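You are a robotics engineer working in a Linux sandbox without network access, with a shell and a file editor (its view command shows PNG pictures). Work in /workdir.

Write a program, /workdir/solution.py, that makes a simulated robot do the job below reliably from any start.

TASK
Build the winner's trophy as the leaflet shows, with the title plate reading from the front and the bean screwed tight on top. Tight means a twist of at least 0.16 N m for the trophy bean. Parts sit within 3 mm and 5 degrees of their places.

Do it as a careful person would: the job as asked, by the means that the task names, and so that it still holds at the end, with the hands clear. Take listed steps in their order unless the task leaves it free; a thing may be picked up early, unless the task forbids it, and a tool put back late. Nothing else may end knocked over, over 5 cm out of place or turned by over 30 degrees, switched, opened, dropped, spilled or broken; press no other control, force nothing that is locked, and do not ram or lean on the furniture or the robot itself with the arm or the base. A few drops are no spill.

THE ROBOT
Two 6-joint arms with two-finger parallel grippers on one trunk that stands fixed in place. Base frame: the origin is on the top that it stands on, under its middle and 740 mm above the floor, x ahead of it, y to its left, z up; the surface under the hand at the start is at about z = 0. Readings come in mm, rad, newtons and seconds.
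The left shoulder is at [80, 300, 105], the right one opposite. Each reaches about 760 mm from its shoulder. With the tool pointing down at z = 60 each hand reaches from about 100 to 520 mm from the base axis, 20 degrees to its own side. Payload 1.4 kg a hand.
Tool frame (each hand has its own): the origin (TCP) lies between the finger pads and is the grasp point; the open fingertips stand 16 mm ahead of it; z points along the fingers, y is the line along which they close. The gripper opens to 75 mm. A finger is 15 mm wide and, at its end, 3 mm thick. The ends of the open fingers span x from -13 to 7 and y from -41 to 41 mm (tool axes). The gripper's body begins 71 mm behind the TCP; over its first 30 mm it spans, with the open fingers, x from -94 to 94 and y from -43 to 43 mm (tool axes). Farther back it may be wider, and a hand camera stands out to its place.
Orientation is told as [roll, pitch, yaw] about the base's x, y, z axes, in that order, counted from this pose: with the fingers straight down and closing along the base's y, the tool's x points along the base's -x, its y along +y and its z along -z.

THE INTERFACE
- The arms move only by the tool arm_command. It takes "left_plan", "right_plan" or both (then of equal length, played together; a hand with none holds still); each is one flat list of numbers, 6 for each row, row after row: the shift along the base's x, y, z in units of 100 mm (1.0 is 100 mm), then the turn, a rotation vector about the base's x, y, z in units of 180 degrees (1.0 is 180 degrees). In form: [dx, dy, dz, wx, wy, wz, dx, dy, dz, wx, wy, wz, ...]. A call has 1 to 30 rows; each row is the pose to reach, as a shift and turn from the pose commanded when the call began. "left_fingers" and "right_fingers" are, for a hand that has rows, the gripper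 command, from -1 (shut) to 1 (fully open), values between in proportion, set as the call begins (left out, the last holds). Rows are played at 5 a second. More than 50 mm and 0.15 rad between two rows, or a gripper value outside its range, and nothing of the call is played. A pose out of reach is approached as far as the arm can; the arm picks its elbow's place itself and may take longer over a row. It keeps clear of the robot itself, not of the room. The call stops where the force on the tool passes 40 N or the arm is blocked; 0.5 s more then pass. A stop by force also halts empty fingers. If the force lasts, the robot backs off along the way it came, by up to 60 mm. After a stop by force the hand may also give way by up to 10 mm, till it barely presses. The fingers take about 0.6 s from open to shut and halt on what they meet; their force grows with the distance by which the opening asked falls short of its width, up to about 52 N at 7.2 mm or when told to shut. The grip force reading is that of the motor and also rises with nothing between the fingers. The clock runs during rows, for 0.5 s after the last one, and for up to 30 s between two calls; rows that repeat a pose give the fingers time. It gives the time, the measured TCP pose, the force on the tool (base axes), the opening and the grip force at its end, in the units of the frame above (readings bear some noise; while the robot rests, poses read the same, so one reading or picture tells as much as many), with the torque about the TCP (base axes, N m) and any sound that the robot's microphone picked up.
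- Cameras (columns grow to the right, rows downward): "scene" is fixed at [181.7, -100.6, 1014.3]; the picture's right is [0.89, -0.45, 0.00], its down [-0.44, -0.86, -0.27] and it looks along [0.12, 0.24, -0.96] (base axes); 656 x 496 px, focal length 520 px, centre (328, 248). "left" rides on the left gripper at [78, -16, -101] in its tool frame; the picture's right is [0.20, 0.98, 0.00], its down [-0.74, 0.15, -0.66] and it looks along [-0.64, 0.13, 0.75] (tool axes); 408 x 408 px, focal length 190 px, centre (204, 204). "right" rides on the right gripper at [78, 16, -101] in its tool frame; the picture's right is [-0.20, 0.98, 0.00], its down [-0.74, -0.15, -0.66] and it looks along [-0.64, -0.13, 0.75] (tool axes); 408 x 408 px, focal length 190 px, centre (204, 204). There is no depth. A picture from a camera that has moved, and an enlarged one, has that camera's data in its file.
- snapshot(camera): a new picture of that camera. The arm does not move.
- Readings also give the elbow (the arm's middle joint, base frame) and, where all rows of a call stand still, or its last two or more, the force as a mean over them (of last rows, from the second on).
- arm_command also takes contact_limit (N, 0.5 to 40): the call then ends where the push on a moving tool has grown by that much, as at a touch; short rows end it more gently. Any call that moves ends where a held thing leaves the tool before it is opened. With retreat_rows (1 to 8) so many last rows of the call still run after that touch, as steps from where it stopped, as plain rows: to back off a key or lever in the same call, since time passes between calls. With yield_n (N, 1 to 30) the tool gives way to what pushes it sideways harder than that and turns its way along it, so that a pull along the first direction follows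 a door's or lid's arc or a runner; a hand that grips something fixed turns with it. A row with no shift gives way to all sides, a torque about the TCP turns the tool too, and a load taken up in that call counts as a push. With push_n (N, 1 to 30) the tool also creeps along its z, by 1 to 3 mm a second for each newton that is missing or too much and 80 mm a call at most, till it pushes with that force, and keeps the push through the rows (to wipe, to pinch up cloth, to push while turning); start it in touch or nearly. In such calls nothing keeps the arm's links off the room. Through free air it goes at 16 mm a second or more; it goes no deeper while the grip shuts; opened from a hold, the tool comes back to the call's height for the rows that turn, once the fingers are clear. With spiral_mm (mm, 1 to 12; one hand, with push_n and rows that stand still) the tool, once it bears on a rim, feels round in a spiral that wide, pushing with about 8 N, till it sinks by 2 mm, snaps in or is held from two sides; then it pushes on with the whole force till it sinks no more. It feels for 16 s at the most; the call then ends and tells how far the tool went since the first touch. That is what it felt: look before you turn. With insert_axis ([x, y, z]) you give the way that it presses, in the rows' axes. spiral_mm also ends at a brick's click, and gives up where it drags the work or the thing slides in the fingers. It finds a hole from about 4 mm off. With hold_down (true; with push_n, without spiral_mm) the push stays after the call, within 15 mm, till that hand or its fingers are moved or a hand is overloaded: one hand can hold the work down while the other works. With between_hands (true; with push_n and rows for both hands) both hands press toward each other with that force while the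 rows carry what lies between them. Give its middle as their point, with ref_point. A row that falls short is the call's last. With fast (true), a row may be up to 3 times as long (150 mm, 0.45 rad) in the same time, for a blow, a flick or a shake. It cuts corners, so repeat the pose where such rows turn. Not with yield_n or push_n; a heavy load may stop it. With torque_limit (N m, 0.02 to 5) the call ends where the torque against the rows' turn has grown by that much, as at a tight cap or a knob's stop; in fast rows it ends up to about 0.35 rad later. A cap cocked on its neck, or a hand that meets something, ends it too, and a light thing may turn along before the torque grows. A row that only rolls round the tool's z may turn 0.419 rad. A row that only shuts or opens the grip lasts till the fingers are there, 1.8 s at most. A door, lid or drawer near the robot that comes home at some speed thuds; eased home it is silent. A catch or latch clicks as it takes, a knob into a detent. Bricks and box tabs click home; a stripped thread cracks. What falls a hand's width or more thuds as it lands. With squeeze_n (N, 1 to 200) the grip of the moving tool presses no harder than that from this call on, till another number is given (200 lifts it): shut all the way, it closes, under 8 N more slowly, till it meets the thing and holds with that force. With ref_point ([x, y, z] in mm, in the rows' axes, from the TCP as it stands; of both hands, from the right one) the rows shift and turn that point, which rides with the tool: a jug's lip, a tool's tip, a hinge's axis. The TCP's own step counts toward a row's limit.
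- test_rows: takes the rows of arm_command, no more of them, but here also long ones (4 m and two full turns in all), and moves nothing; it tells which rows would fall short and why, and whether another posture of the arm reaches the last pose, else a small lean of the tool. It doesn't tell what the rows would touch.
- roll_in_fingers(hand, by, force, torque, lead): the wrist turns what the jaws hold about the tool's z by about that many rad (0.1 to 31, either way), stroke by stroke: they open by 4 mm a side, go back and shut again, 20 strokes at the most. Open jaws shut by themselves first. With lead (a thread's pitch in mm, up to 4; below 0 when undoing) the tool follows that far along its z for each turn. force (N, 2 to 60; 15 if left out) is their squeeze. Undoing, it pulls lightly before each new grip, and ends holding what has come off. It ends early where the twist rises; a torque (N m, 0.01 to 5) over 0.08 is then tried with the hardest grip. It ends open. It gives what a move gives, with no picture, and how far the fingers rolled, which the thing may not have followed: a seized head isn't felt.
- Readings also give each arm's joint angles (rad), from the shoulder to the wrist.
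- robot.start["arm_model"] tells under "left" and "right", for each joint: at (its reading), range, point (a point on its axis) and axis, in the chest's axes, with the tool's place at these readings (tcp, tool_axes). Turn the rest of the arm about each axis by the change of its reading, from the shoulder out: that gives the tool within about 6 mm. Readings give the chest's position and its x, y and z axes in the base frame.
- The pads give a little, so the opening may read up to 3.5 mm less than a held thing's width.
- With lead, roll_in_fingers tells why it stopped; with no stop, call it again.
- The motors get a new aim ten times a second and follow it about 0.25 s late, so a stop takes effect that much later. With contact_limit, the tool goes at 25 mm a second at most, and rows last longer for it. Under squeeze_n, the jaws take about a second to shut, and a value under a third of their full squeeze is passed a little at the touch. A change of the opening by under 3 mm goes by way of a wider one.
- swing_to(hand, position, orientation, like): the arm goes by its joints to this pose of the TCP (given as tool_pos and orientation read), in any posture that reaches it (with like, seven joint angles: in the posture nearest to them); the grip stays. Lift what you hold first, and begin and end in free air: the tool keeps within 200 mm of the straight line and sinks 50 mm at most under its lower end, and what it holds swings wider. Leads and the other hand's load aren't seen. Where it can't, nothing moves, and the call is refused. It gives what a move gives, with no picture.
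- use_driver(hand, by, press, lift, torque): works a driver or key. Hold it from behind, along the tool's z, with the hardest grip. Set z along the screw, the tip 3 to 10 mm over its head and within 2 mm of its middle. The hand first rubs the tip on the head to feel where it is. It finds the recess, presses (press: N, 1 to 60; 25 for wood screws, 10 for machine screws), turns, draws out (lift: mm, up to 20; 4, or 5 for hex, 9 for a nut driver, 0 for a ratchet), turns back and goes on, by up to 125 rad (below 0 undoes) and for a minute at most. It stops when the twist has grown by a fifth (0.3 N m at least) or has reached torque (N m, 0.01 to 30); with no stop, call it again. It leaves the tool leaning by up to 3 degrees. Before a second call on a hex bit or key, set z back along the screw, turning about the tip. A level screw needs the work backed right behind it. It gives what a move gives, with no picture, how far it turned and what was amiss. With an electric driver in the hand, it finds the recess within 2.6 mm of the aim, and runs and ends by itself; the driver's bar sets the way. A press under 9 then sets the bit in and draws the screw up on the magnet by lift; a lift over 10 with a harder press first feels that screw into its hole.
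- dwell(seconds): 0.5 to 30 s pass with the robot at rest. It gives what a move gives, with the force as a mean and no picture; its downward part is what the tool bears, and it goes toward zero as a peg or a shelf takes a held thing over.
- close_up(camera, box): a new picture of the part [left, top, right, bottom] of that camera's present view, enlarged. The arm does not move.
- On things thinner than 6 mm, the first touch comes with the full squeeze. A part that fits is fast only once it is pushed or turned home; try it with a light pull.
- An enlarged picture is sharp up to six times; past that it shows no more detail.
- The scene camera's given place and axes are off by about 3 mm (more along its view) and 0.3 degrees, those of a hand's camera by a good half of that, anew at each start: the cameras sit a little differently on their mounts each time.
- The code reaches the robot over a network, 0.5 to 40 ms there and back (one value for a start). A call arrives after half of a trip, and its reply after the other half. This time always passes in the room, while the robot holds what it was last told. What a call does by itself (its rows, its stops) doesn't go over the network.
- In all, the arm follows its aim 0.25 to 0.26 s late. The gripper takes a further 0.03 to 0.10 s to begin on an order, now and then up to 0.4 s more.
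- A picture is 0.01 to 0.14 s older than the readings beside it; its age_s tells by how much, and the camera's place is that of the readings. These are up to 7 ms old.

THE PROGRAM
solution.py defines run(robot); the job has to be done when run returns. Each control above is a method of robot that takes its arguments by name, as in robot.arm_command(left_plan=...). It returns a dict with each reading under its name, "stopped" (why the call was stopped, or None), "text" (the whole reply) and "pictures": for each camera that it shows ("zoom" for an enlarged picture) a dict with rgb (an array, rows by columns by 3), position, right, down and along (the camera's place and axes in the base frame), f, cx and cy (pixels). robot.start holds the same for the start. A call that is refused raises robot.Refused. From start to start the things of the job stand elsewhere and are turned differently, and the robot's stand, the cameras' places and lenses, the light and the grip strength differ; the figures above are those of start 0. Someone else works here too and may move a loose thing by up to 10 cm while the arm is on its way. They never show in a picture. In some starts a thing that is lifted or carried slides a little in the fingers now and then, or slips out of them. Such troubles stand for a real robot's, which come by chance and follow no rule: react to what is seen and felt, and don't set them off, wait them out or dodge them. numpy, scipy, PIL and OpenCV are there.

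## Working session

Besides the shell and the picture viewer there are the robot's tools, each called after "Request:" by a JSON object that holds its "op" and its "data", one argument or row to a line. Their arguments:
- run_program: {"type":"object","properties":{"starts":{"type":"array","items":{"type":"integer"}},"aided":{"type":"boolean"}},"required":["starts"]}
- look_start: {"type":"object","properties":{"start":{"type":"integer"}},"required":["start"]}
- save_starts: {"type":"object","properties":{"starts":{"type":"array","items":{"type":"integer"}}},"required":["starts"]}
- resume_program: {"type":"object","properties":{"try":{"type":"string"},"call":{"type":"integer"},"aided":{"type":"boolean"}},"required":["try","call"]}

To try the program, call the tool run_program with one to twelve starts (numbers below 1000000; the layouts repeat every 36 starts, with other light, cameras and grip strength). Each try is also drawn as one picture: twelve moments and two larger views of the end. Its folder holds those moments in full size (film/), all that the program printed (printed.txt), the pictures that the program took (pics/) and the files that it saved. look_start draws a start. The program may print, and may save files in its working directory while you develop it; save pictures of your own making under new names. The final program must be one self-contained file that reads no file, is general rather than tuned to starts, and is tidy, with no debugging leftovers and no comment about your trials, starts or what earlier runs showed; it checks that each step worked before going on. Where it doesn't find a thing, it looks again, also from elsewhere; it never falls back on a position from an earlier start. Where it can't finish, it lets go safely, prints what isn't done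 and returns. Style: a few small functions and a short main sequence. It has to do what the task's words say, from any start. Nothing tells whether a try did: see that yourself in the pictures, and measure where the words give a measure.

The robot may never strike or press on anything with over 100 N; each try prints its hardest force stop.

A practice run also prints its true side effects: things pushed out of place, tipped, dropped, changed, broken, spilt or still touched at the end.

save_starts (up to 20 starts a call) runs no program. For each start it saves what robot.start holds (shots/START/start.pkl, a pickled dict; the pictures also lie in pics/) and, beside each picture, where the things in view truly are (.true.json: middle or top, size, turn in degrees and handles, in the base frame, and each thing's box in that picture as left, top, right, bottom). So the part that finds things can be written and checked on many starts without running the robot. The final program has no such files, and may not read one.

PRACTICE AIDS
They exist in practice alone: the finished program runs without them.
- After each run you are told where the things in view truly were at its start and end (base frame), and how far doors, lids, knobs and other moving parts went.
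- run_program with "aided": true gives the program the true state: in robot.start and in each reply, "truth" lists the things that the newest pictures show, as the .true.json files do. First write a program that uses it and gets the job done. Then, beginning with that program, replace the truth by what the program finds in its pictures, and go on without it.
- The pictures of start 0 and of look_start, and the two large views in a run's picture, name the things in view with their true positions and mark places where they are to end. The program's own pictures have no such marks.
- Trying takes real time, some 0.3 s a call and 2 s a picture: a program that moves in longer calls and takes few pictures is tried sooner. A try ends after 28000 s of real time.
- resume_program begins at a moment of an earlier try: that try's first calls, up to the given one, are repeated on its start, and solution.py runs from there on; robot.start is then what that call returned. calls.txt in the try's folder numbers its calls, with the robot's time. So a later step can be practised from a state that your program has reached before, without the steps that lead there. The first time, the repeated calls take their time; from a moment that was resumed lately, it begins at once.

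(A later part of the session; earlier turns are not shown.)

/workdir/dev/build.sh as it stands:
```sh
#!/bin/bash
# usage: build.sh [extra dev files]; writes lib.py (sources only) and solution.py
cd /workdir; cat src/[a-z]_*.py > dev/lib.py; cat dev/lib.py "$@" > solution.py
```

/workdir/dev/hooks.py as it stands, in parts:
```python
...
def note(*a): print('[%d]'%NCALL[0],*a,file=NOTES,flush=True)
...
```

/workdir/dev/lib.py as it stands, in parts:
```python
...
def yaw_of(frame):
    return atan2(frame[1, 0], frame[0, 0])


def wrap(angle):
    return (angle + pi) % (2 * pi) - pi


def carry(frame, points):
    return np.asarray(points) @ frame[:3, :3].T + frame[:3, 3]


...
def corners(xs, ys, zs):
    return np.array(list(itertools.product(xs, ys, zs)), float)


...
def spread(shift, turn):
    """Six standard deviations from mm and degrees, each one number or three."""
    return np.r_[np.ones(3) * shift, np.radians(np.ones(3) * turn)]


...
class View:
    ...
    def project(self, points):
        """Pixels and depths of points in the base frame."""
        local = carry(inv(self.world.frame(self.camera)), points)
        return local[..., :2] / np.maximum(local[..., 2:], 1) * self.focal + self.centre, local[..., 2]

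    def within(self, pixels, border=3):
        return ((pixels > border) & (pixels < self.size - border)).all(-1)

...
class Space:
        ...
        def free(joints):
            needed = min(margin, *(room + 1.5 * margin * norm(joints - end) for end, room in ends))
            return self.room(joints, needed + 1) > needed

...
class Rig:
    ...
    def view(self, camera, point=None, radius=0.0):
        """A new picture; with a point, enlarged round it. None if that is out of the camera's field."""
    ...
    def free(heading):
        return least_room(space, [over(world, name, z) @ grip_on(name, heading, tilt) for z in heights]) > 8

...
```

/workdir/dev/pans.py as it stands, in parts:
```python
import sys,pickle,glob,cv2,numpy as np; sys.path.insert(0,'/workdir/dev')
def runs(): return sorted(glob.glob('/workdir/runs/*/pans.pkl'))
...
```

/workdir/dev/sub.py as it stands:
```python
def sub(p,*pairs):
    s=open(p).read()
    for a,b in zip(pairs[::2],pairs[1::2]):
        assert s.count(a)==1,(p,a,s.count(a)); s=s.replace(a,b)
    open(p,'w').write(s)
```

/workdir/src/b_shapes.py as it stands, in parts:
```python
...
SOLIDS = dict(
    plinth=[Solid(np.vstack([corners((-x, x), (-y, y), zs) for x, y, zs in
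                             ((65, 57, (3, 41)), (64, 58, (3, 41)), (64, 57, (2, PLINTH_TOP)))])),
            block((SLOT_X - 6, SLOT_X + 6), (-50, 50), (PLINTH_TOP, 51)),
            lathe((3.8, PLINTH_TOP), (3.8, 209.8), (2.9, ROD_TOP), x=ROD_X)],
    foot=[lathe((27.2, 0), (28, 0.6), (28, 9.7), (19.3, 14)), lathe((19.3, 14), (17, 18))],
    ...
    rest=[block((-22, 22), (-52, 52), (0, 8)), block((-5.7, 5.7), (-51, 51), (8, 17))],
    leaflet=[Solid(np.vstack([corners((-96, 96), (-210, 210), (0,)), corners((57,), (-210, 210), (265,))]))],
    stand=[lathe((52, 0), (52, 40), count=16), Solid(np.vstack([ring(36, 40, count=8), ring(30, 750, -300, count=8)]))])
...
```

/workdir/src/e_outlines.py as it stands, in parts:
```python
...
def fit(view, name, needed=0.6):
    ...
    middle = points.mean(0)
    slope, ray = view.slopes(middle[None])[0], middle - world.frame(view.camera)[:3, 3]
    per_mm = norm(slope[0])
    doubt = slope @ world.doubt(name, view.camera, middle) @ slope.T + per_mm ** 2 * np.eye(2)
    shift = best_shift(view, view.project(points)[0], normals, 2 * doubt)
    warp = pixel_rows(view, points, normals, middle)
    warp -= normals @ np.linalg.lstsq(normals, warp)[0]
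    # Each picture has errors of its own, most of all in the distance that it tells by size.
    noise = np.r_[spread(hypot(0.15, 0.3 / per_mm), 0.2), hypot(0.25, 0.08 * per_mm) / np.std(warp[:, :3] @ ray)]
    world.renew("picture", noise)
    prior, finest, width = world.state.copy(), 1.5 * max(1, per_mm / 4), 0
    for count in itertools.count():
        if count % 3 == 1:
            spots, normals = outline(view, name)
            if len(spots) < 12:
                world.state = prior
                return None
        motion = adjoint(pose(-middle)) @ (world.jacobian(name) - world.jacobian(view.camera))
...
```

View /workdir/tmp/a.png

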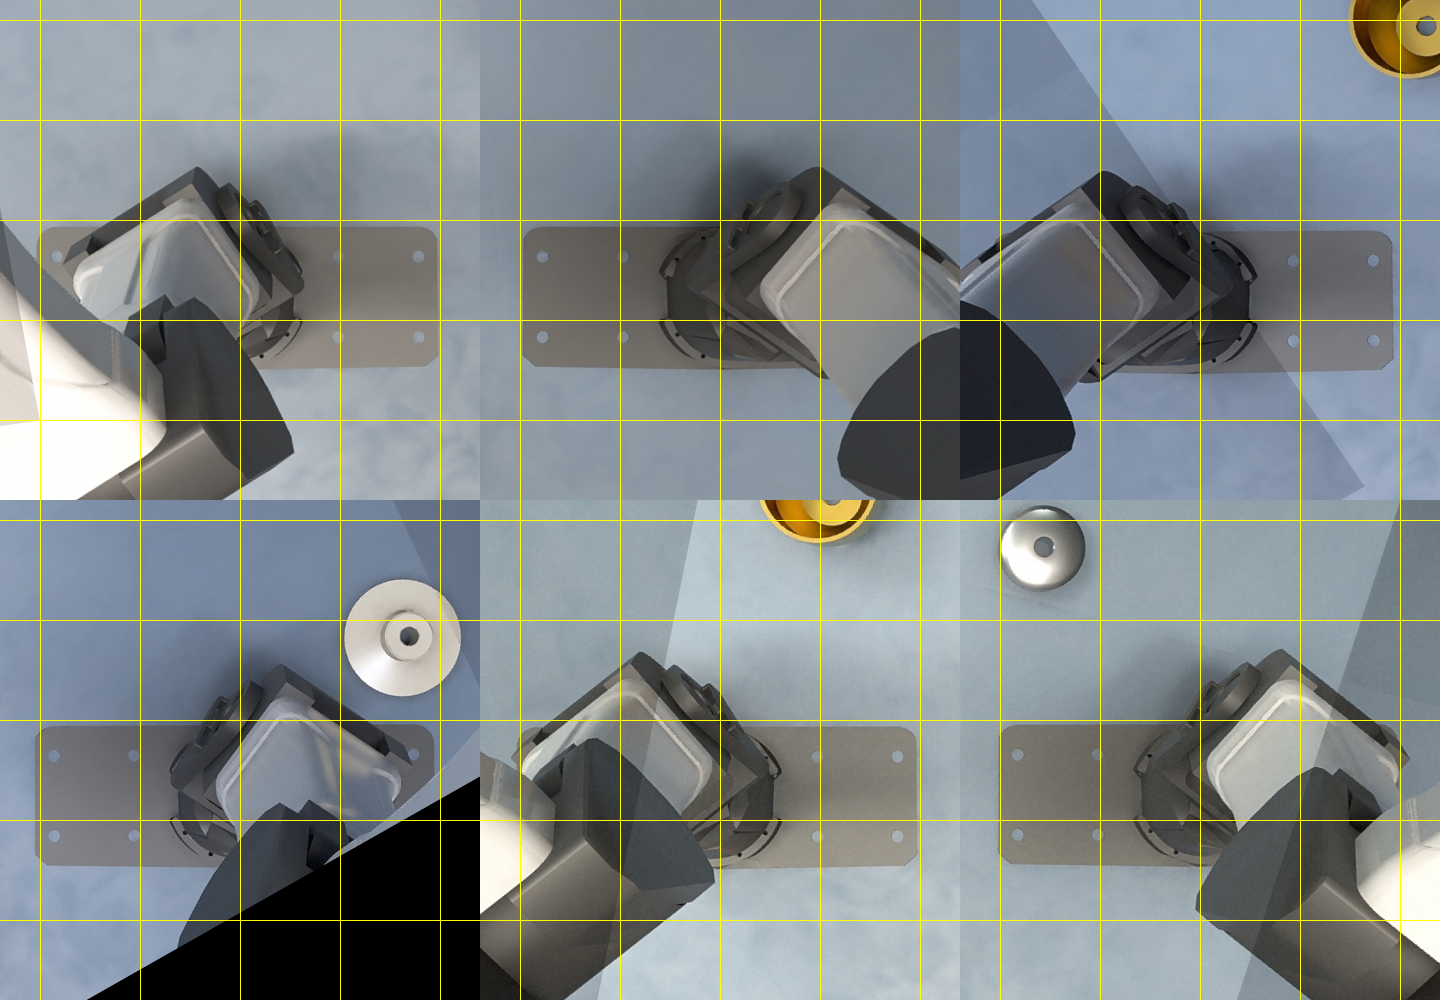

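Request:
{"op": "run_program", "data": {
  "starts": [36,39,42,47,50,54,58,61,62,65,66,69],
  "aided": true
}}

```text
start 36: the program ran to its end; ended at 54 s after 107 calls; force stops 0; side effects: none; picture: runs/030_start36/film.png
truly, at the start (base frame, mm): title plate middle [432.0, 252.0, 26.0], turned -61.0 degrees; trophy foot middle [237.0, -98.0, 9.0], turned -177.0 degrees; trophy column middle [338.0, 414.0, 17.0], turned 112.0 degrees; trophy collar middle [423.0, -18.0, 6.0], turned 132.0 degrees; trophy stem middle [345.0, 147.0, 10.0], turned -50.0 degrees; trophy saucer middle [133.0, -138.0, 10.0], turned -102.0 degrees; trophy cup middle [236.0, 219.0, 19.0], turned 79.0 degrees; trophy lid middle [344.0, -103.0, 9.0], turned 103.0 degrees; trophy bean middle [289.0, -239.0, 29.0], turned -129.0 degrees; plate rest middle [432.0, 252.0, 9.0], turned -61.0 degrees; trophy plinth middle [290.0, 50.0, 105.0], turned -90.0 degrees; leaflet middle [648.0, 135.0, 133.0], turned -81.0 degrees
truly, at the end (base frame, mm): title plate middle [432.0, 252.0, 26.0], turned -61.0 degrees; trophy foot middle [237.0, -98.0, 9.0], turned -177.0 degrees; trophy column middle [338.0, 414.0, 17.0], turned 112.0 degrees; trophy collar middle [423.0, -18.0, 6.0], turned 132.0 degrees; trophy stem middle [345.0, 147.0, 10.0], turned -50.0 degrees; trophy saucer middle [133.0, -138.0, 10.0], turned -102.0 degrees; trophy cup middle [236.0, 219.0, 19.0], turned 79.0 degrees; trophy lid middle [344.0, -103.0, 9.0], turned 103.0 degrees; trophy bean middle [289.0, -239.0, 29.0], turned -129.0 degrees; plate rest middle [432.0, 252.0, 9.0], turned -61.0 degrees
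wall 01:54:57 01:57:07 cpu 3.126965959

start 39: the program ran to its end; ended at 57 s after 107 calls; force stops 0; side effects: none; picture: runs/030_start39/film.png
truly, at the start (base frame, mm): title plate middle [308.0, 39.0, 26.0], turned -123.0 degrees; trophy foot middle [378.0, -636.0, 9.0], turned -132.0 degrees; trophy column middle [391.0, -12.0, 17.0], turned 107.0 degrees; trophy collar middle [408.0, -465.0, 6.0], turned 53.0 degrees; trophy stem middle [440.0, 225.0, 10.0], turned 95.0 degrees; trophy saucer middle [128.0, -173.0, 10.0], turned -106.0 degrees; trophy cup middle [125.0, 58.0, 19.0], turned 123.0 degrees; trophy lid middle [268.0, -334.0, 9.0], turned -112.0 degrees; trophy bean middle [479.0, -324.0, 29.0], turned 44.0 degrees; trophy plinth middle [290.0, -150.0, 105.0], turned -90.0 degrees; plate rest middle [308.0, 39.0, 9.0], turned -123.0 degrees; leaflet middle [643.0, -96.0, 133.0], turned -90.0 degrees
truly, at the end (base frame, mm): title plate middle [308.0, 39.0, 26.0], turned -123.0 degrees; trophy foot middle [378.0, -636.0, 9.0], turned -132.0 degrees; trophy column middle [391.0, -12.0, 17.0], turned 107.0 degrees; trophy collar middle [408.0, -465.0, 6.0], turned 53.0 degrees; trophy stem middle [440.0, 225.0, 10.0], turned 95.0 degrees; trophy saucer middle [128.0, -173.0, 10.0], turned -106.0 degrees; trophy cup middle [125.0, 58.0, 19.0], turned 123.0 degrees; trophy lid middle [268.0, -334.0, 9.0], turned -112.0 degrees; trophy bean middle [479.0, -324.0, 29.0], turned 44.0 degrees
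wall 01:55:24 01:57:41 cpu 3.274926975

start 42: the program ran to its end; ended at 55 s after 99 calls; force stops 0; side effects: none; picture: runs/030_start42/film.png
truly, at the start (base frame, mm): title plate middle [389.0, 438.0, 26.0], turned -118.0 degrees; trophy foot middle [32.0, 136.0, 9.0], turned 69.0 degrees; trophy column middle [59.0, 589.0, 17.0], turned 73.0 degrees; trophy collar middle [223.0, 95.0, 6.0], turned -67.0 degrees; trophy stem middle [441.0, 318.0, 10.0], turned -38.0 degrees; trophy saucer middle [428.0, 95.0, 10.0], turned 110.0 degrees; trophy cup middle [438.0, 599.0, 19.0], turned -137.0 degrees; trophy lid middle [242.0, -264.0, 9.0], turned 167.0 degrees; trophy bean middle [348.0, -52.0, 29.0], turned 92.0 degrees; trophy plinth middle [291.0, 250.0, 105.0], turned -89.0 degrees; plate rest middle [389.0, 438.0, 9.0], turned -118.0 degrees; leaflet middle [668.0, 174.0, 133.0], turned -92.0 degrees
truly, at the end (base frame, mm): title plate middle [389.0, 438.0, 26.0], turned -118.0 degrees; trophy foot middle [32.0, 136.0, 9.0], turned 69.0 degrees; trophy collar middle [223.0, 95.0, 6.0], turned -67.0 degrees; trophy stem middle [441.0, 318.0, 10.0], turned -38.0 degrees; trophy saucer middle [428.0, 95.0, 10.0], turned 110.0 degrees; trophy cup middle [438.0, 599.0, 19.0], turned -137.0 degrees; trophy lid middle [242.0, -264.0, 9.0], turned 167.0 degrees; trophy bean middle [348.0, -52.0, 29.0], turned 92.0 degrees; plate rest middle [389.0, 438.0, 9.0], turned -118.0 degrees; trophy plinth middle [291.0, 250.0, 105.0], turned -89.0 degrees
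wall 01:55:01 01:57:08 cpu 3.04807044

start 47: the program ran to its end; ended at 55 s after 99 calls; force stops 0; side effects: none; picture: runs/030_start47/film.png
truly, at the start (base frame, mm): title plate middle [221.0, -8.0, 26.0], turned -121.0 degrees; trophy foot middle [285.0, -512.0, 9.0], turned -106.0 degrees; trophy column middle [333.0, 29.0, 17.0], turned 75.0 degrees; trophy collar middle [451.0, -288.0, 6.0], turned 1.0 degrees; trophy stem middle [135.0, 199.0, 10.0], turned -53.0 degrees; trophy saucer middle [363.0, -234.0, 10.0], turned -176.0 degrees; trophy cup middle [325.0, -53.0, 19.0], turned 176.0 degrees; trophy lid middle [247.0, -380.0, 9.0], turned 170.0 degrees; trophy bean middle [321.0, -333.0, 29.0], turned 29.0 degrees; trophy plinth middle [240.0, -200.0, 105.0], turned -90.0 degrees; leaflet middle [617.0, -278.0, 133.0], turned -92.0 degrees; plate rest middle [221.0, -8.0, 9.0], turned -121.0 degrees
truly, at the end (base frame, mm): title plate middle [221.0, -8.0, 26.0], turned -121.0 degrees; trophy foot middle [285.0, -512.0, 9.0], turned -106.0 degrees; trophy column middle [333.0, 29.0, 17.0], turned 75.0 degrees; trophy collar middle [451.0, -288.0, 6.0], turned 1.0 degrees; trophy stem middle [135.0, 199.0, 10.0], turned -53.0 degrees; trophy saucer middle [363.0, -234.0, 10.0], turned -176.0 degrees; trophy cup middle [325.0, -53.0, 19.0], turned 176.0 degrees
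wall 01:55:01 01:57:09 cpu 3.320753553

start 50: the program ran to its end; ended at 55 s after 107 calls; force stops 0; side effects: none; picture: runs/030_start50/film.png
truly, at the start (base frame, mm): title plate middle [400.0, 223.0, 26.0], turned -107.0 degrees; trophy foot middle [356.0, -234.0, 9.0], turned -57.0 degrees; trophy column middle [393.0, -84.0, 17.0], turned 42.0 degrees; trophy collar middle [415.0, 121.0, 6.0], turned -31.0 degrees; trophy stem middle [305.0, 192.0, 10.0], turned 91.0 degrees; trophy saucer middle [157.0, -87.0, 10.0], turned 154.0 degrees; trophy cup middle [207.0, 181.0, 19.0], turned -4.0 degrees; trophy lid middle [138.0, -384.0, 9.0], turned 173.0 degrees; trophy bean middle [256.0, -132.0, 29.0], turned -24.0 degrees; plate rest middle [400.0, 223.0, 9.0], turned -107.0 degrees; trophy plinth middle [290.0, 50.0, 105.0], turned -90.0 degrees; leaflet middle [647.0, 107.0, 133.0], turned -94.0 degrees
truly, at the end (base frame, mm): title plate middle [400.0, 223.0, 26.0], turned -107.0 degrees; trophy foot middle [356.0, -234.0, 9.0], turned -57.0 degrees; trophy column middle [393.0, -84.0, 17.0], turned 42.0 degrees; trophy collar middle [415.0, 121.0, 6.0], turned -31.0 degrees; trophy stem middle [305.0, 192.0, 10.0], turned 91.0 degrees; trophy saucer middle [157.0, -87.0, 10.0], turned 154.0 degrees; trophy cup middle [207.0, 181.0, 19.0], turned -4.0 degrees; trophy lid middle [138.0, -384.0, 9.0], turned 173.0 degrees; trophy bean middle [256.0, -132.0, 29.0], turned -24.0 degrees; plate rest middle [400.0, 223.0, 9.0], turned -107.0 degrees
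wall 01:54:58 01:57:07 cpu 3.101649317

start 54: the program ran to its end; ended at 55 s after 107 calls; force stops 0; side effects: none; picture: runs/030_start54/film.png
truly, at the start (base frame, mm): title plate middle [361.0, 156.0, 26.0], turned -97.0 degrees; trophy foot middle [223.0, -456.0, 9.0], turned -156.0 degrees; trophy column middle [262.0, 224.0, 17.0], turned 116.0 degrees; trophy stem middle [321.0, 375.0, 10.0], turned 106.0 degrees; trophy saucer middle [123.0, -149.0, 10.0], turned -36.0 degrees; trophy cup middle [496.0, 251.0, 19.0], turned -7.0 degrees; trophy lid middle [319.0, -180.0, 9.0], turned 157.0 degrees; trophy bean middle [163.0, -527.0, 29.0], turned 121.0 degrees; plate rest middle [361.0, 156.0, 9.0], turned -97.0 degrees; leaflet middle [633.0, -160.0, 133.0], turned -96.0 degrees; trophy plinth middle [290.0, -50.0, 105.0], turned -90.0 degrees
truly, at the end (base frame, mm): title plate middle [361.0, 156.0, 26.0], turned -97.0 degrees; trophy foot middle [223.0, -456.0, 9.0], turned -156.0 degrees; trophy column middle [262.0, 224.0, 17.0], turned 116.0 degrees; trophy collar middle [433.0, 27.0, 6.0], turned 65.0 degrees; trophy stem middle [321.0, 375.0, 10.0], turned 106.0 degrees; trophy saucer middle [123.0, -149.0, 10.0], turned -36.0 degrees; trophy cup middle [496.0, 251.0, 19.0], turned -7.0 degrees; trophy lid middle [319.0, -180.0, 9.0], turned 157.0 degrees; trophy bean middle [163.0, -527.0, 29.0], turned 121.0 degrees
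wall 01:55:21 01:57:33 cpu 3.182937633

start 58: the program ran to its end; ended at 55 s after 107 calls; force stops 0; side effects: none; picture: runs/030_start58/film.png
truly, at the start (base frame, mm): title plate middle [405.0, 350.0, 26.0], turned -76.0 degrees; trophy foot middle [174.0, -331.0, 9.0], turned 55.0 degrees; trophy column middle [405.0, 229.0, 17.0], turned 43.0 degrees; trophy collar middle [510.0, 177.0, 6.0], turned -82.0 degrees; trophy stem middle [511.0, 397.0, 10.0], turned 0.0 degrees; trophy saucer middle [458.0, -106.0, 10.0], turned -17.0 degrees; trophy cup middle [271.0, 297.0, 19.0], turned 10.0 degrees; trophy lid middle [59.0, -170.0, 9.0], turned 149.0 degrees; trophy bean middle [399.0, -289.0, 29.0], turned 75.0 degrees; plate rest middle [405.0, 350.0, 9.0], turned -76.0 degrees; trophy plinth middle [290.0, 150.0, 105.0], turned -90.0 degrees; leaflet middle [662.0, 96.0, 133.0], turned -91.0 degrees
truly, at the end (base frame, mm): title plate middle [405.0, 350.0, 26.0], turned -76.0 degrees; trophy foot middle [174.0, -331.0, 9.0], turned 55.0 degrees; trophy column middle [405.0, 229.0, 17.0], turned 43.0 degrees; trophy collar middle [510.0, 177.0, 6.0], turned -82.0 degrees; trophy stem middle [511.0, 397.0, 10.0], turned 0.0 degrees; trophy saucer middle [458.0, -106.0, 10.0], turned -17.0 degrees; trophy cup middle [271.0, 297.0, 19.0], turned 10.0 degrees; trophy lid middle [59.0, -170.0, 9.0], turned 149.0 degrees; trophy bean middle [399.0, -289.0, 29.0], turned 75.0 degrees; plate rest middle [405.0, 350.0, 9.0], turned -76.0 degrees
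wall 01:55:46 01:58:00 cpu 3.567740331

start 61: the program ran to its end; ended at 55 s after 107 calls; force stops 0; side effects: none; picture: runs/030_start61/film.png
truly, at the start (base frame, mm): title plate middle [297.0, 294.0, 26.0], turned -81.0 degrees; trophy foot middle [254.0, -200.0, 9.0], turned 174.0 degrees; trophy column middle [203.0, 202.0, 17.0], turned 162.0 degrees; trophy collar middle [346.0, -107.0, 6.0], turned -95.0 degrees; trophy stem middle [357.0, 146.0, 10.0], turned 139.0 degrees; trophy saucer middle [141.0, -117.0, 10.0], turned -67.0 degrees; trophy cup middle [205.0, 419.0, 19.0], turned 178.0 degrees; trophy lid middle [170.0, -413.0, 9.0], turned -94.0 degrees; trophy bean middle [329.0, -307.0, 29.0], turned 59.0 degrees; plate rest middle [297.0, 294.0, 9.0], turned -81.0 degrees; leaflet middle [539.0, 176.0, 133.0], turned -81.0 degrees; trophy plinth middle [290.0, 50.0, 105.0], turned -90.0 degrees
truly, at the end (base frame, mm): title plate middle [297.0, 294.0, 26.0], turned -81.0 degrees; trophy foot middle [254.0, -200.0, 9.0], turned 174.0 degrees; trophy column middle [203.0, 202.0, 17.0], turned 162.0 degrees; trophy collar middle [346.0, -107.0, 6.0], turned -95.0 degrees; trophy stem middle [357.0, 146.0, 10.0], turned 139.0 degrees; trophy saucer middle [141.0, -117.0, 10.0], turned -67.0 degrees; trophy cup middle [205.0, 419.0, 19.0], turned 178.0 degrees; trophy bean middle [329.0, -307.0, 29.0], turned 59.0 degrees; plate rest middle [297.0, 294.0, 9.0], turned -81.0 degrees
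wall 01:55:20 01:57:28 cpu 3.153954471

start 62: the program ran to its end; ended at 58 s after 107 calls; force stops 0; side effects: none; picture: runs/030_start62/film.png
truly, at the start (base frame, mm): title plate middle [254.0, -20.0, 26.0], turned -83.0 degrees; trophy foot middle [462.0, -246.0, 9.0], turned -123.0 degrees; trophy column middle [84.0, -147.0, 17.0], turned 7.0 degrees; trophy collar middle [373.0, -285.0, 6.0], turned 172.0 degrees; trophy stem middle [112.0, 10.0, 10.0], turned -76.0 degrees; trophy saucer middle [142.0, -431.0, 10.0], turned 73.0 degrees; trophy cup middle [412.0, 133.0, 19.0], turned 33.0 degrees; trophy lid middle [314.0, -420.0, 9.0], turned 84.0 degrees; trophy bean middle [233.0, -281.0, 29.0], turned -56.0 degrees; trophy plinth middle [290.0, -150.0, 105.0], turned -90.0 degrees; leaflet middle [636.0, -153.0, 133.0], turned -94.0 degrees; plate rest middle [254.0, -20.0, 9.0], turned -83.0 degrees
truly, at the end (base frame, mm): title plate middle [254.0, -20.0, 26.0], turned -83.0 degrees; trophy foot middle [462.0, -246.0, 9.0], turned -123.0 degrees; trophy column middle [84.0, -147.0, 17.0], turned 7.0 degrees; trophy collar middle [373.0, -285.0, 6.0], turned 172.0 degrees; trophy stem middle [112.0, 10.0, 10.0], turned -76.0 degrees; trophy saucer middle [142.0, -431.0, 10.0], turned 73.0 degrees; trophy cup middle [412.0, 133.0, 19.0], turned 33.0 degrees; trophy lid middle [314.0, -420.0, 9.0], turned 84.0 degrees; trophy bean middle [233.0, -281.0, 29.0], turned -56.0 degrees
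wall 01:55:22 01:57:39 cpu 3.179417091

start 65: the program ran to its end; ended at 56 s after 107 calls; force stops 0; side effects: none; picture: runs/030_start65/film.png
truly, at the start (base frame, mm): title plate middle [419.0, 374.0, 26.0], turned -110.0 degrees; trophy foot middle [147.0, -156.0, 9.0], turned -37.0 degrees; trophy column middle [166.0, -19.0, 17.0], turned 86.0 degrees; trophy collar middle [294.0, -145.0, 6.0], turned 65.0 degrees; trophy stem middle [358.0, 263.0, 10.0], turned 97.0 degrees; trophy saucer middle [309.0, -40.0, 10.0], turned 20.0 degrees; trophy cup middle [254.0, 498.0, 19.0], turned -45.0 degrees; trophy lid middle [459.0, -15.0, 9.0], turned 93.0 degrees; trophy bean middle [257.0, -295.0, 29.0], turned -126.0 degrees; plate rest middle [419.0, 374.0, 9.0], turned -110.0 degrees; trophy plinth middle [290.0, 150.0, 105.0], turned -90.0 degrees; leaflet middle [621.0, 114.0, 133.0], turned -86.0 degrees
truly, at the end (base frame, mm): title plate middle [419.0, 374.0, 26.0], turned -110.0 degrees; trophy foot middle [147.0, -156.0, 9.0], turned -37.0 degrees; trophy column middle [166.0, -19.0, 17.0], turned 86.0 degrees; trophy collar middle [294.0, -145.0, 6.0], turned 65.0 degrees; trophy stem middle [358.0, 263.0, 10.0], turned 97.0 degrees; trophy saucer middle [309.0, -40.0, 10.0], turned 20.0 degrees; trophy cup middle [254.0, 498.0, 19.0], turned -45.0 degrees; trophy lid middle [459.0, -15.0, 9.0], turned 93.0 degrees; trophy bean middle [257.0, -295.0, 29.0], turned -126.0 degrees; plate rest middle [419.0, 374.0, 9.0], turned -110.0 degrees
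wall 01:55:49 01:57:58 cpu 3.374938082

start 66: the program ran to its end; ended at 55 s after 99 calls; force stops 0; side effects: none; picture: runs/030_start66/film.png
truly, at the start (base frame, mm): title plate middle [312.0, 440.0, 26.0], turned -84.0 degrees; trophy foot middle [140.0, -62.0, 9.0], turned 26.0 degrees; trophy column middle [235.0, 553.0, 17.0], turned -116.0 degrees; trophy collar middle [409.0, 228.0, 6.0], turned -178.0 degrees; trophy stem middle [251.0, 393.0, 10.0], turned 97.0 degrees; trophy saucer middle [101.0, 159.0, 10.0], turned 82.0 degrees; trophy cup middle [380.0, 621.0, 19.0], turned -101.0 degrees; trophy lid middle [335.0, -4.0, 9.0], turned -155.0 degrees; trophy bean middle [271.0, -226.0, 29.0], turned -4.0 degrees; plate rest middle [312.0, 440.0, 9.0], turned -84.0 degrees; trophy plinth middle [291.0, 250.0, 105.0], turned -89.0 degrees
truly, at the end (base frame, mm): title plate middle [312.0, 440.0, 26.0], turned -84.0 degrees; trophy foot middle [140.0, -62.0, 9.0], turned 26.0 degrees; trophy column middle [235.0, 553.0, 17.0], turned -116.0 degrees; trophy collar middle [409.0, 228.0, 6.0], turned -178.0 degrees; trophy stem middle [251.0, 393.0, 10.0], turned 97.0 degrees; trophy saucer middle [101.0, 159.0, 10.0], turned 82.0 degrees; trophy cup middle [380.0, 621.0, 19.0], turned -101.0 degrees; trophy lid middle [335.0, -4.0, 9.0], turned -155.0 degrees; trophy bean middle [271.0, -226.0, 29.0], turned -4.0 degrees; plate rest middle [312.0, 440.0, 9.0], turned -84.0 degrees; trophy plinth middle [291.0, 250.0, 105.0], turned -89.0 degrees
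wall 01:55:49 01:57:48 cpu 3.360568511

start 69: the program ran to its end; ended at 55 s after 107 calls; force stops 0; side effects: none; picture: runs/030_start69/film.png
truly, at the start (base frame, mm): title plate middle [458.0, 99.0, 26.0], turned -73.0 degrees; trophy foot middle [201.0, -346.0, 9.0], turned 109.0 degrees; trophy column middle [70.0, -77.0, 17.0], turned -135.0 degrees; trophy collar middle [262.0, 124.0, 6.0], turned -172.0 degrees; trophy stem middle [79.0, 60.0, 10.0], turned 60.0 degrees; trophy saucer middle [260.0, -158.0, 10.0], turned 91.0 degrees; trophy cup middle [332.0, 214.0, 19.0], turned 97.0 degrees; trophy lid middle [474.0, -240.0, 9.0], turned 5.0 degrees; trophy bean middle [434.0, -69.0, 29.0], turned -27.0 degrees; plate rest middle [458.0, 99.0, 9.0], turned -73.0 degrees; leaflet middle [658.0, -104.0, 133.0], turned -90.0 degrees; trophy plinth middle [290.0, 0.0, 105.0], turned -90.0 degrees
truly, at the end (base frame, mm): title plate middle [458.0, 99.0, 26.0], turned -73.0 degrees; trophy foot middle [201.0, -346.0, 9.0], turned 109.0 degrees; trophy column middle [70.0, -77.0, 17.0], turned -135.0 degrees; trophy collar middle [262.0, 124.0, 6.0], turned -172.0 degrees; trophy stem middle [79.0, 60.0, 10.0], turned 60.0 degrees; trophy saucer middle [260.0, -158.0, 10.0], turned 91.0 degrees; trophy cup middle [332.0, 214.0, 19.0], turned 97.0 degrees; trophy lid middle [474.0, -240.0, 9.0], turned 5.0 degrees; trophy bean middle [434.0, -69.0, 29.0], turned -27.0 degrees
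wall 01:55:47 01:57:59 cpu 3.386940186
```

View /workdir/tmp/a.png

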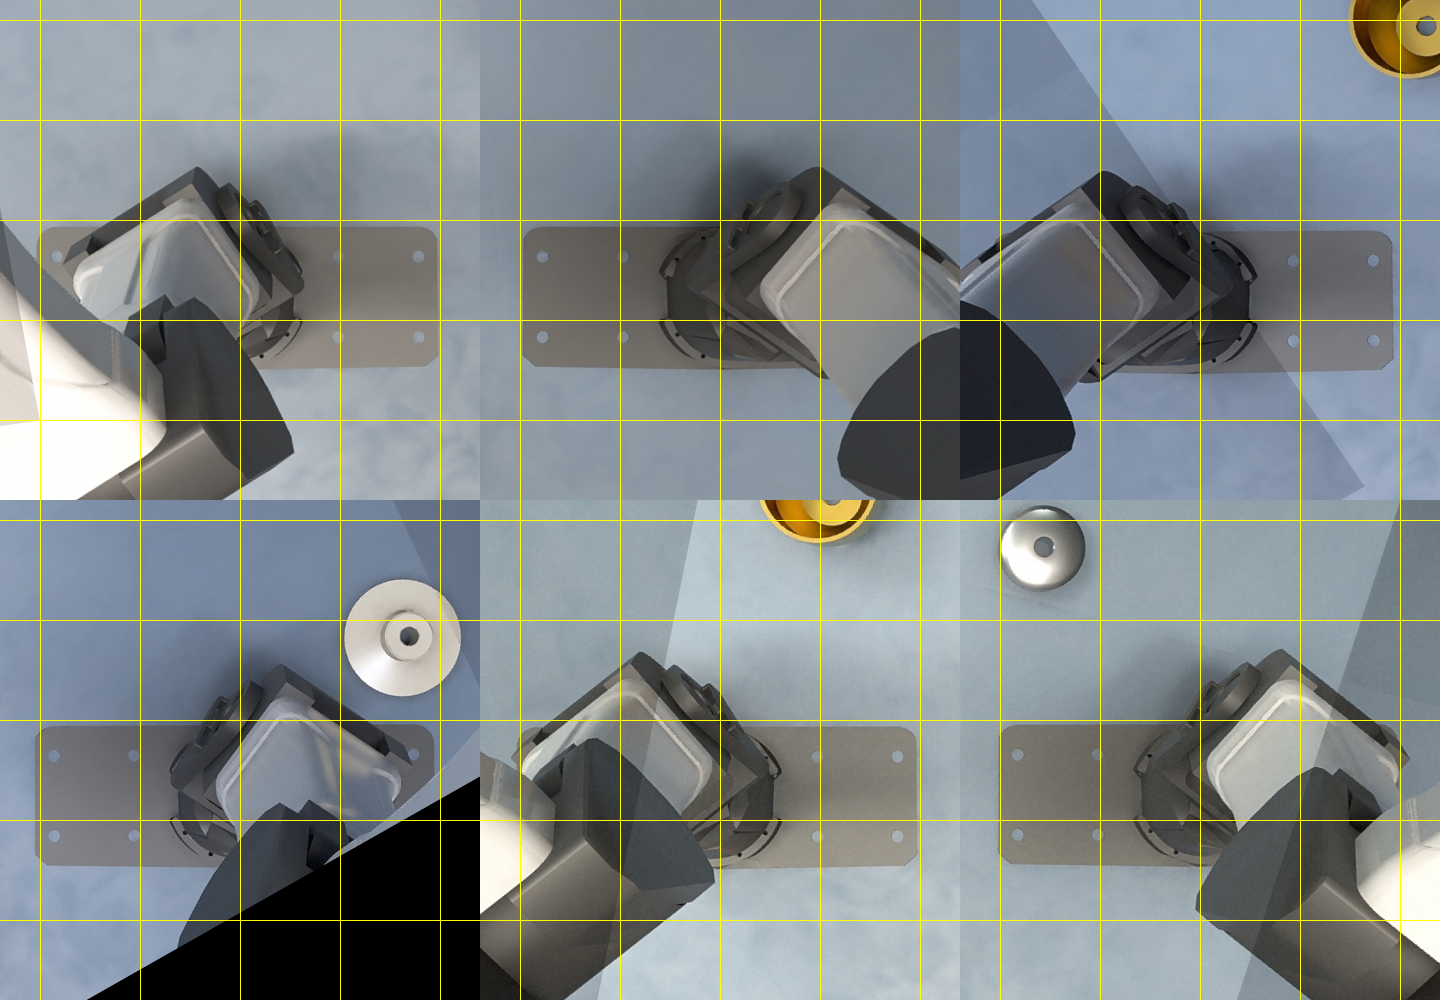

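```bash
cd /workdir; export OMP_NUM_THREADS=1; python - <<'EOF'
import sys; sys.path.insert(0,'/workdir/dev')
from sub import sub
sub('src/e_outlines.py','''    noise = np.r_[spread(hypot(0.15, 0.3 / per_mm), 0.2), hypot(0.25, 0.08 * per_mm) / np.std(warp[:, :3] @ ray)]
''','''    by_size = hypot(0.25, 0.08 * per_mm) / (np.std(warp[:, :3] @ ray) + 1)
    noise = np.r_[spread(hypot(0.15, 0.3 / per_mm), 0.2), by_size]
''')
sub('src/f_recognising.py','''    tried = [(trial(view, name, place), score, name, place) for score, name, place in found[:6]]
    note('tried',[(n,round(s,2),round(t,2),round(yaw_of(p)*57.3)) for t,s,n,p in tried])
''','''    tried = []
    for score, name, place in found:
        fresh = all(name != other or abs(wrap(yaw_of(place) - yaw_of(there))) > 0.3 for *_, other, there in tried)
        if fresh and len(tried) < 5 and score > found[0][0] - 0.15:
            tried.append((trial(view, name, place), score, name, place))
    note('tried',' '.join('%s %.2f %.2f %.0f|'%(n,s,t,yaw_of(p)*57.3) for t,s,n,p in tried))
''')
EOF
dev/build.sh; V=1 python dev/det.py 36 | cut -c1-200 | head -70
```

```text
     tried leaflet 1.00 0.74 12|
     tried plinth 0.83 0.37 -89| plinth 0.83 0.59 90| plinth 0.82 0.90 -1| plinth 0.82 0.44 178|
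     tried rest 0.99 0.87 30|
     tried saucer 0.83 0.77 0| cup 0.79 0.12 3| cup 0.79 0.07 -169| cup 0.78 0.09 173| cup 0.73 0.11 94|
     tried foot 0.96 0.79 0|
     tried stem 0.95 0.89 0|
     tried column 0.61 0.31 0| plinth 0.59 0.04 104| collar 0.47 0.22 0|
     tried lid 0.97 0.72 0|
     tried cup 0.87 0.70 83| cup 0.86 0.70 -159| cup 0.86 0.73 23| cup 0.86 0.75 140| cup 0.83 0.73 173|
     tried bean 0.96 0.87 -126| bean 0.96 0.87 52| bean 0.93 0.39 -6| bean 0.88 0.66 -27| bean 0.88 0.66 153|
     tried column 0.76 0.24 0| collar 0.68 0.19 0|
  0 left high-55 leaflet(19/1°) plinth(5/1°) rest(3/1°) saucer(8) foot(6) stem(3) lid(6) cup(4/61°) bean(9/-0°)
     tried leaflet 0.95 0.94 8|
     tried plinth 0.73 0.92 2| plinth 0.72 0.46 -178| plinth 0.71 0.50 92| plinth 0.70 0.57 -88|
     tried 
     tried foot 0.98 0.84 0|
     tried bean 0.93 0.93 -127| bean 0.93 0.93 54|
     tried lid 0.97 0.81 0|
     tried cup 0.96 0.66 80| cup 0.95 0.66 48| cup 0.95 0.61 -110| cup 0.95 0.68 100| cup 0.95 0.61 -87|
     tried 
     tried 
     tried 
     tried collar 0.83 0.79 0|
     tried column 0.73 0.49 0| collar 0.64 0.42 0| bean 0.60 0.26 59| bean 0.60 0.32 87| bean 0.60 0.38 136|
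     tried 
     tried column 0.73 0.49 0| collar 0.64 0.42 0| bean 0.60 0.26 59| bean 0.60 0.32 87| bean 0.60 0.38 136|
     tried plinth 0.76 0.18 0| plinth 0.76 0.21 -180| plinth 0.69 0.18 91| plinth 0.69 0.22 -89|
     tried 
  1 right high-55 leaflet(18/6°) plinth(2/0°) foot(4) bean(5/1°) lid(4) cup(1/21°) collar(3)
     tried plinth 0.85 0.89 -0| plinth 0.84 0.53 -179| plinth 0.80 0.71 90| plinth 0.79 0.62 -91|
     tried leaflet 0.98 0.90 8|
     tried rest 0.98 0.77 30|
     tried plinth 0.79 0.27 179| plinth 0.79 0.15 -1| plinth 0.74 0.08 86| plinth 0.74 0.24 -93|
     tried column 0.94 0.90 0|
     tried lid 0.98 0.85 0|
     tried stem 0.91 0.91 0|
     tried collar 0.74 0.70 0|
     tried leaflet 0.89 0.95 90| plinth 0.80 0.14 -2| plinth 0.80 0.12 178| plinth 0.76 0.06 88| plinth 0.76 0.05 -93|
  2 left high-10 plinth(2/0°) leaflet(668/81°) rest(0/0°) column(2) lid(3) stem(1) collar(2) leaflet(668/81°)
     tried leaflet 0.97 0.66 13|
     tried plinth 0.88 0.46 93| plinth 0.88 0.71 -88| plinth 0.88 0.73 3| plinth 0.88 0.62 -177|
     tried 
     tried lid 0.98 0.86 0|
     tried bean 0.94 0.63 41| bean 0.93 0.64 -141|
     tried rest 0.97 0.78 30|
     tried 
     tried collar 0.78 0.84 0|
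  3 right high-10 leaflet(28/4°) plinth(2/1°) lid(1) bean(3/-12°) rest(3/0°) collar(2)
     tried leaflet 0.98 0.72 -81|
     tried rest 0.98 0.90 29|
     tried 
     tried column 0.94 0.94 0|
  4 left high35 leaflet(168/-90°) rest(3/0°) column(4)
     tried leaflet 0.50 0.26 0|
  5 right high35 
     tried leaflet 0.75 0.40 -1| plinth 0.61 0.21 -1| plinth 0.61 0.35 179|
     tried plinth 0.89 0.14 0| plinth 0.89 0.16 -180| plinth 0.79 0.19 89| plinth 0.79 0.17 -91|
     tried plinth 0.93 0.07 90| plinth 0.93 0.19 -90| plinth 0.93 0.16 0| plinth 0.93 0.16 -180| collar 0.81 0.19 0|
  6 left high80 
     tried 
  7 right high80 
     tried plinth 0.66 0.04 80| plinth 0.66 0.05 -100| plinth 0.66 0.07 -10| plinth 0.66 0.00 169|
     tried cup 0.93 0.80 81| cup 0.82 0.77 -19| cup 0.82 0.78 1| cup 0.81 0.71 177| cup 0.80 0.75 -160|
     tried plinth 0.82 0.33 -85| plinth 0.80 0.43 -177| plinth 0.79 0.94 4| plinth 0.79 0.57 94|
     tried leaflet 0.99 1.00 9|
     tried saucer 0.82 0.78 0| cup 0.78 0.14 -167| cup 0.77 0.24 11| cup 0.71 0.22 -93| cup 0.71 0.26 -51|
     tried stem 0.94 0.99 0|
     tried foot 0.96 0.88 0|
     tried bean 0.95 0.87 -128| bean 0.94 0.87 55| bean 0.93 0.87 37| bean 0.90 0.70 169| bean 0.89 0.86 -107|
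     tried plinth 0.93 0.48 102| plinth 0.93 0.14 -78| plinth 0.93 0.37 11| plinth 0.93 0.47 -169|
```

View /workdir/tmp/a.png

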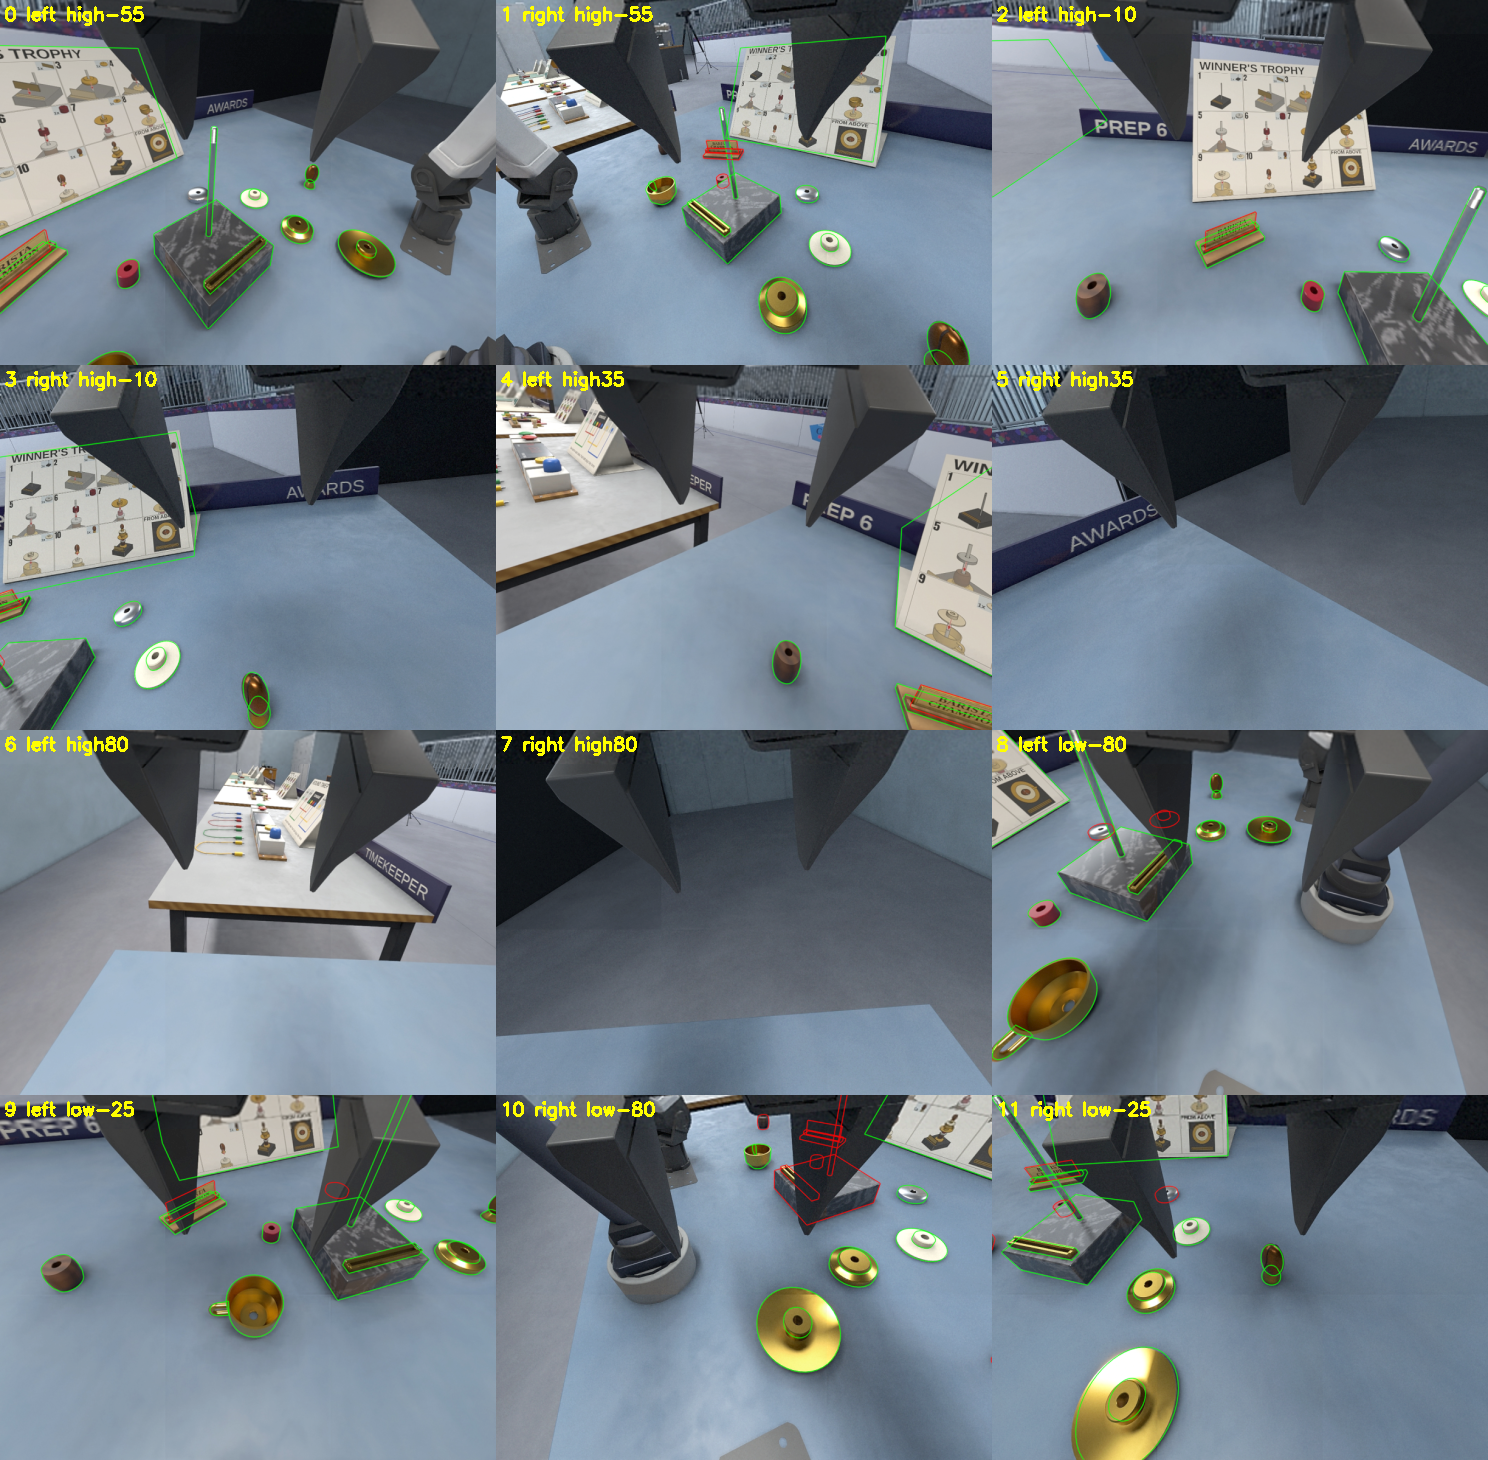

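```bash
cd /workdir; export OMP_NUM_THREADS=1; python - <<'EOF'
import sys; sys.path.insert(0,'/workdir/dev')
from sub import sub
sub('src/b_shapes.py',"corners((-96, 96), (-210, 210), (0,)), corners((57,), (-210, 210), (265,))","corners((-96, -93), (-210, 210), (0,)), corners((57,), (-210, 210), (265,))")
sub('src/f_recognising.py','''            if overlap > 0.55:
''','''            if overlap > 0.55 and in_sight(view, name, place, free) > 0.85:
''','''def guesses(''','''def in_sight(view, name, place, free):
    """How much of a thing's lower part the picture shows."""
    points = SOLIDS[name][0].points
    pixels = view.project(carry(place, points[points[:, 2] < 60]))[0]
    columns, rows = pixels[view.within(pixels)].astype(int).T
    return free[rows, columns].sum() / len(pixels)


def guesses(''','''    share, score, name, place = max(tried, key=lambda entry: entry[0] + entry[1], default=(0, 0, None, None))
    if share < 0.6 or share + score < 1.4:
        return None
''','''    share, score, name, place = max(tried, key=lambda entry: entry[0] + entry[1], default=(0, 0, None, None))
    rivals = [a + b for a, b, other, there in tried if other != name or there is not place and name in ("plinth", "cup")]
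    if share < 0.6 or share + score < max([1.35, *rivals]) + 0.07:
        return None
''',"> 0.3 for","> 0.45 for")
EOF
dev/build.sh; (python dev/det.py 36 39 42 47 50 54 > tmp/d0.txt 2>&1 & python dev/det.py 58 61 62 65 66 69 > tmp/d1.txt 2>&1; wait); cat tmp/d0.txt tmp/d1.txt
```

```text
36 100s 84 pics; last new at 8 plinth(7/0°) leaflet(11/1°) rest(7/-0°) foot(7) column(7) collar(8) stem(7) saucer(7) cup(7/1°) lid(8) bean(9/-2°)
39 68s 71 pics; last new at 8 plinth(5/0°) leaflet(7/3°) rest(4/1°) foot(9) column(4) collar(7) stem(3) saucer(3) cup(3/1°) lid(6) bean(8/-1°)
42 77s 69 pics; last new at 8 PLINTH MISSING leaflet(25/6°) rest(6/-0°) foot(2) column(3) collar(3) stem(6) saucer(7) CUP MISSING lid(6) bean(17/-12°)
47 82s 74 pics; last new at 9 plinth(14/-0°) leaflet(17/-1°) rest(14/0°) foot(17) column(14) collar(16) stem(14) saucer(15) cup(15/2°) lid(15) BEAN MISSING
50 80s 73 pics; last new at 2 plinth(3/-0°) leaflet(10/-1°) rest(2/-1°) foot(5) column(4) collar(4) stem(4) saucer(3) cup(3/6°) lid(3) bean(4/-4°)
54 56s 67 pics; last new at 9 plinth(5/-0°) leaflet(11/1°) rest(6/0°) foot(7) column(5) collar(6) stem(6) saucer(4) CUP MISSING lid(5) BEAN MISSING
58 70s 67 pics; last new at 9 plinth(15/-0°) leaflet(11/-2°) rest(12/-3°) foot(13) column(12) collar(11) stem(11) saucer(12) cup(12/-1°) lid(12) bean(13/4°)
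61 64s 59 pics; last new at 3 plinth(6/-0°) leaflet(4/-1°) rest(4/-1°) foot(7) column(4) collar(6) stem(5) saucer(6) CUP MISSING lid(8) bean(7/-1°)
62 71s 75 pics; last new at 5 plinth(7/0°) leaflet(6/1°) rest(4/-0°) foot(7) column(4) collar(7) stem(5) SAUCER MISSING CUP MISSING lid(7) bean(7/6°)
65 84s 76 pics; last new at 2 plinth(5/-179°) leaflet(15/-0°) rest(12/1°) foot(4) column(2) collar(6) stem(10) saucer(4) cup(18/1°) lid(7) bean(5/-1°)
66 53s 46 pics; last new at 4 plinth(10/-1°) leaflet(21/-0°) rest(11/-0°) foot(5) column(12) collar(9) STEM MISSING saucer(8) CUP MISSING lid(7) bean(4/5°)
69 59s 67 pics; last new at 8 plinth(18/1°) leaflet(26/1°) rest(21/1°) foot(18) column(13) collar(17) stem(13) saucer(17) cup(18/1°) lid(23) bean(20/-4°)
```

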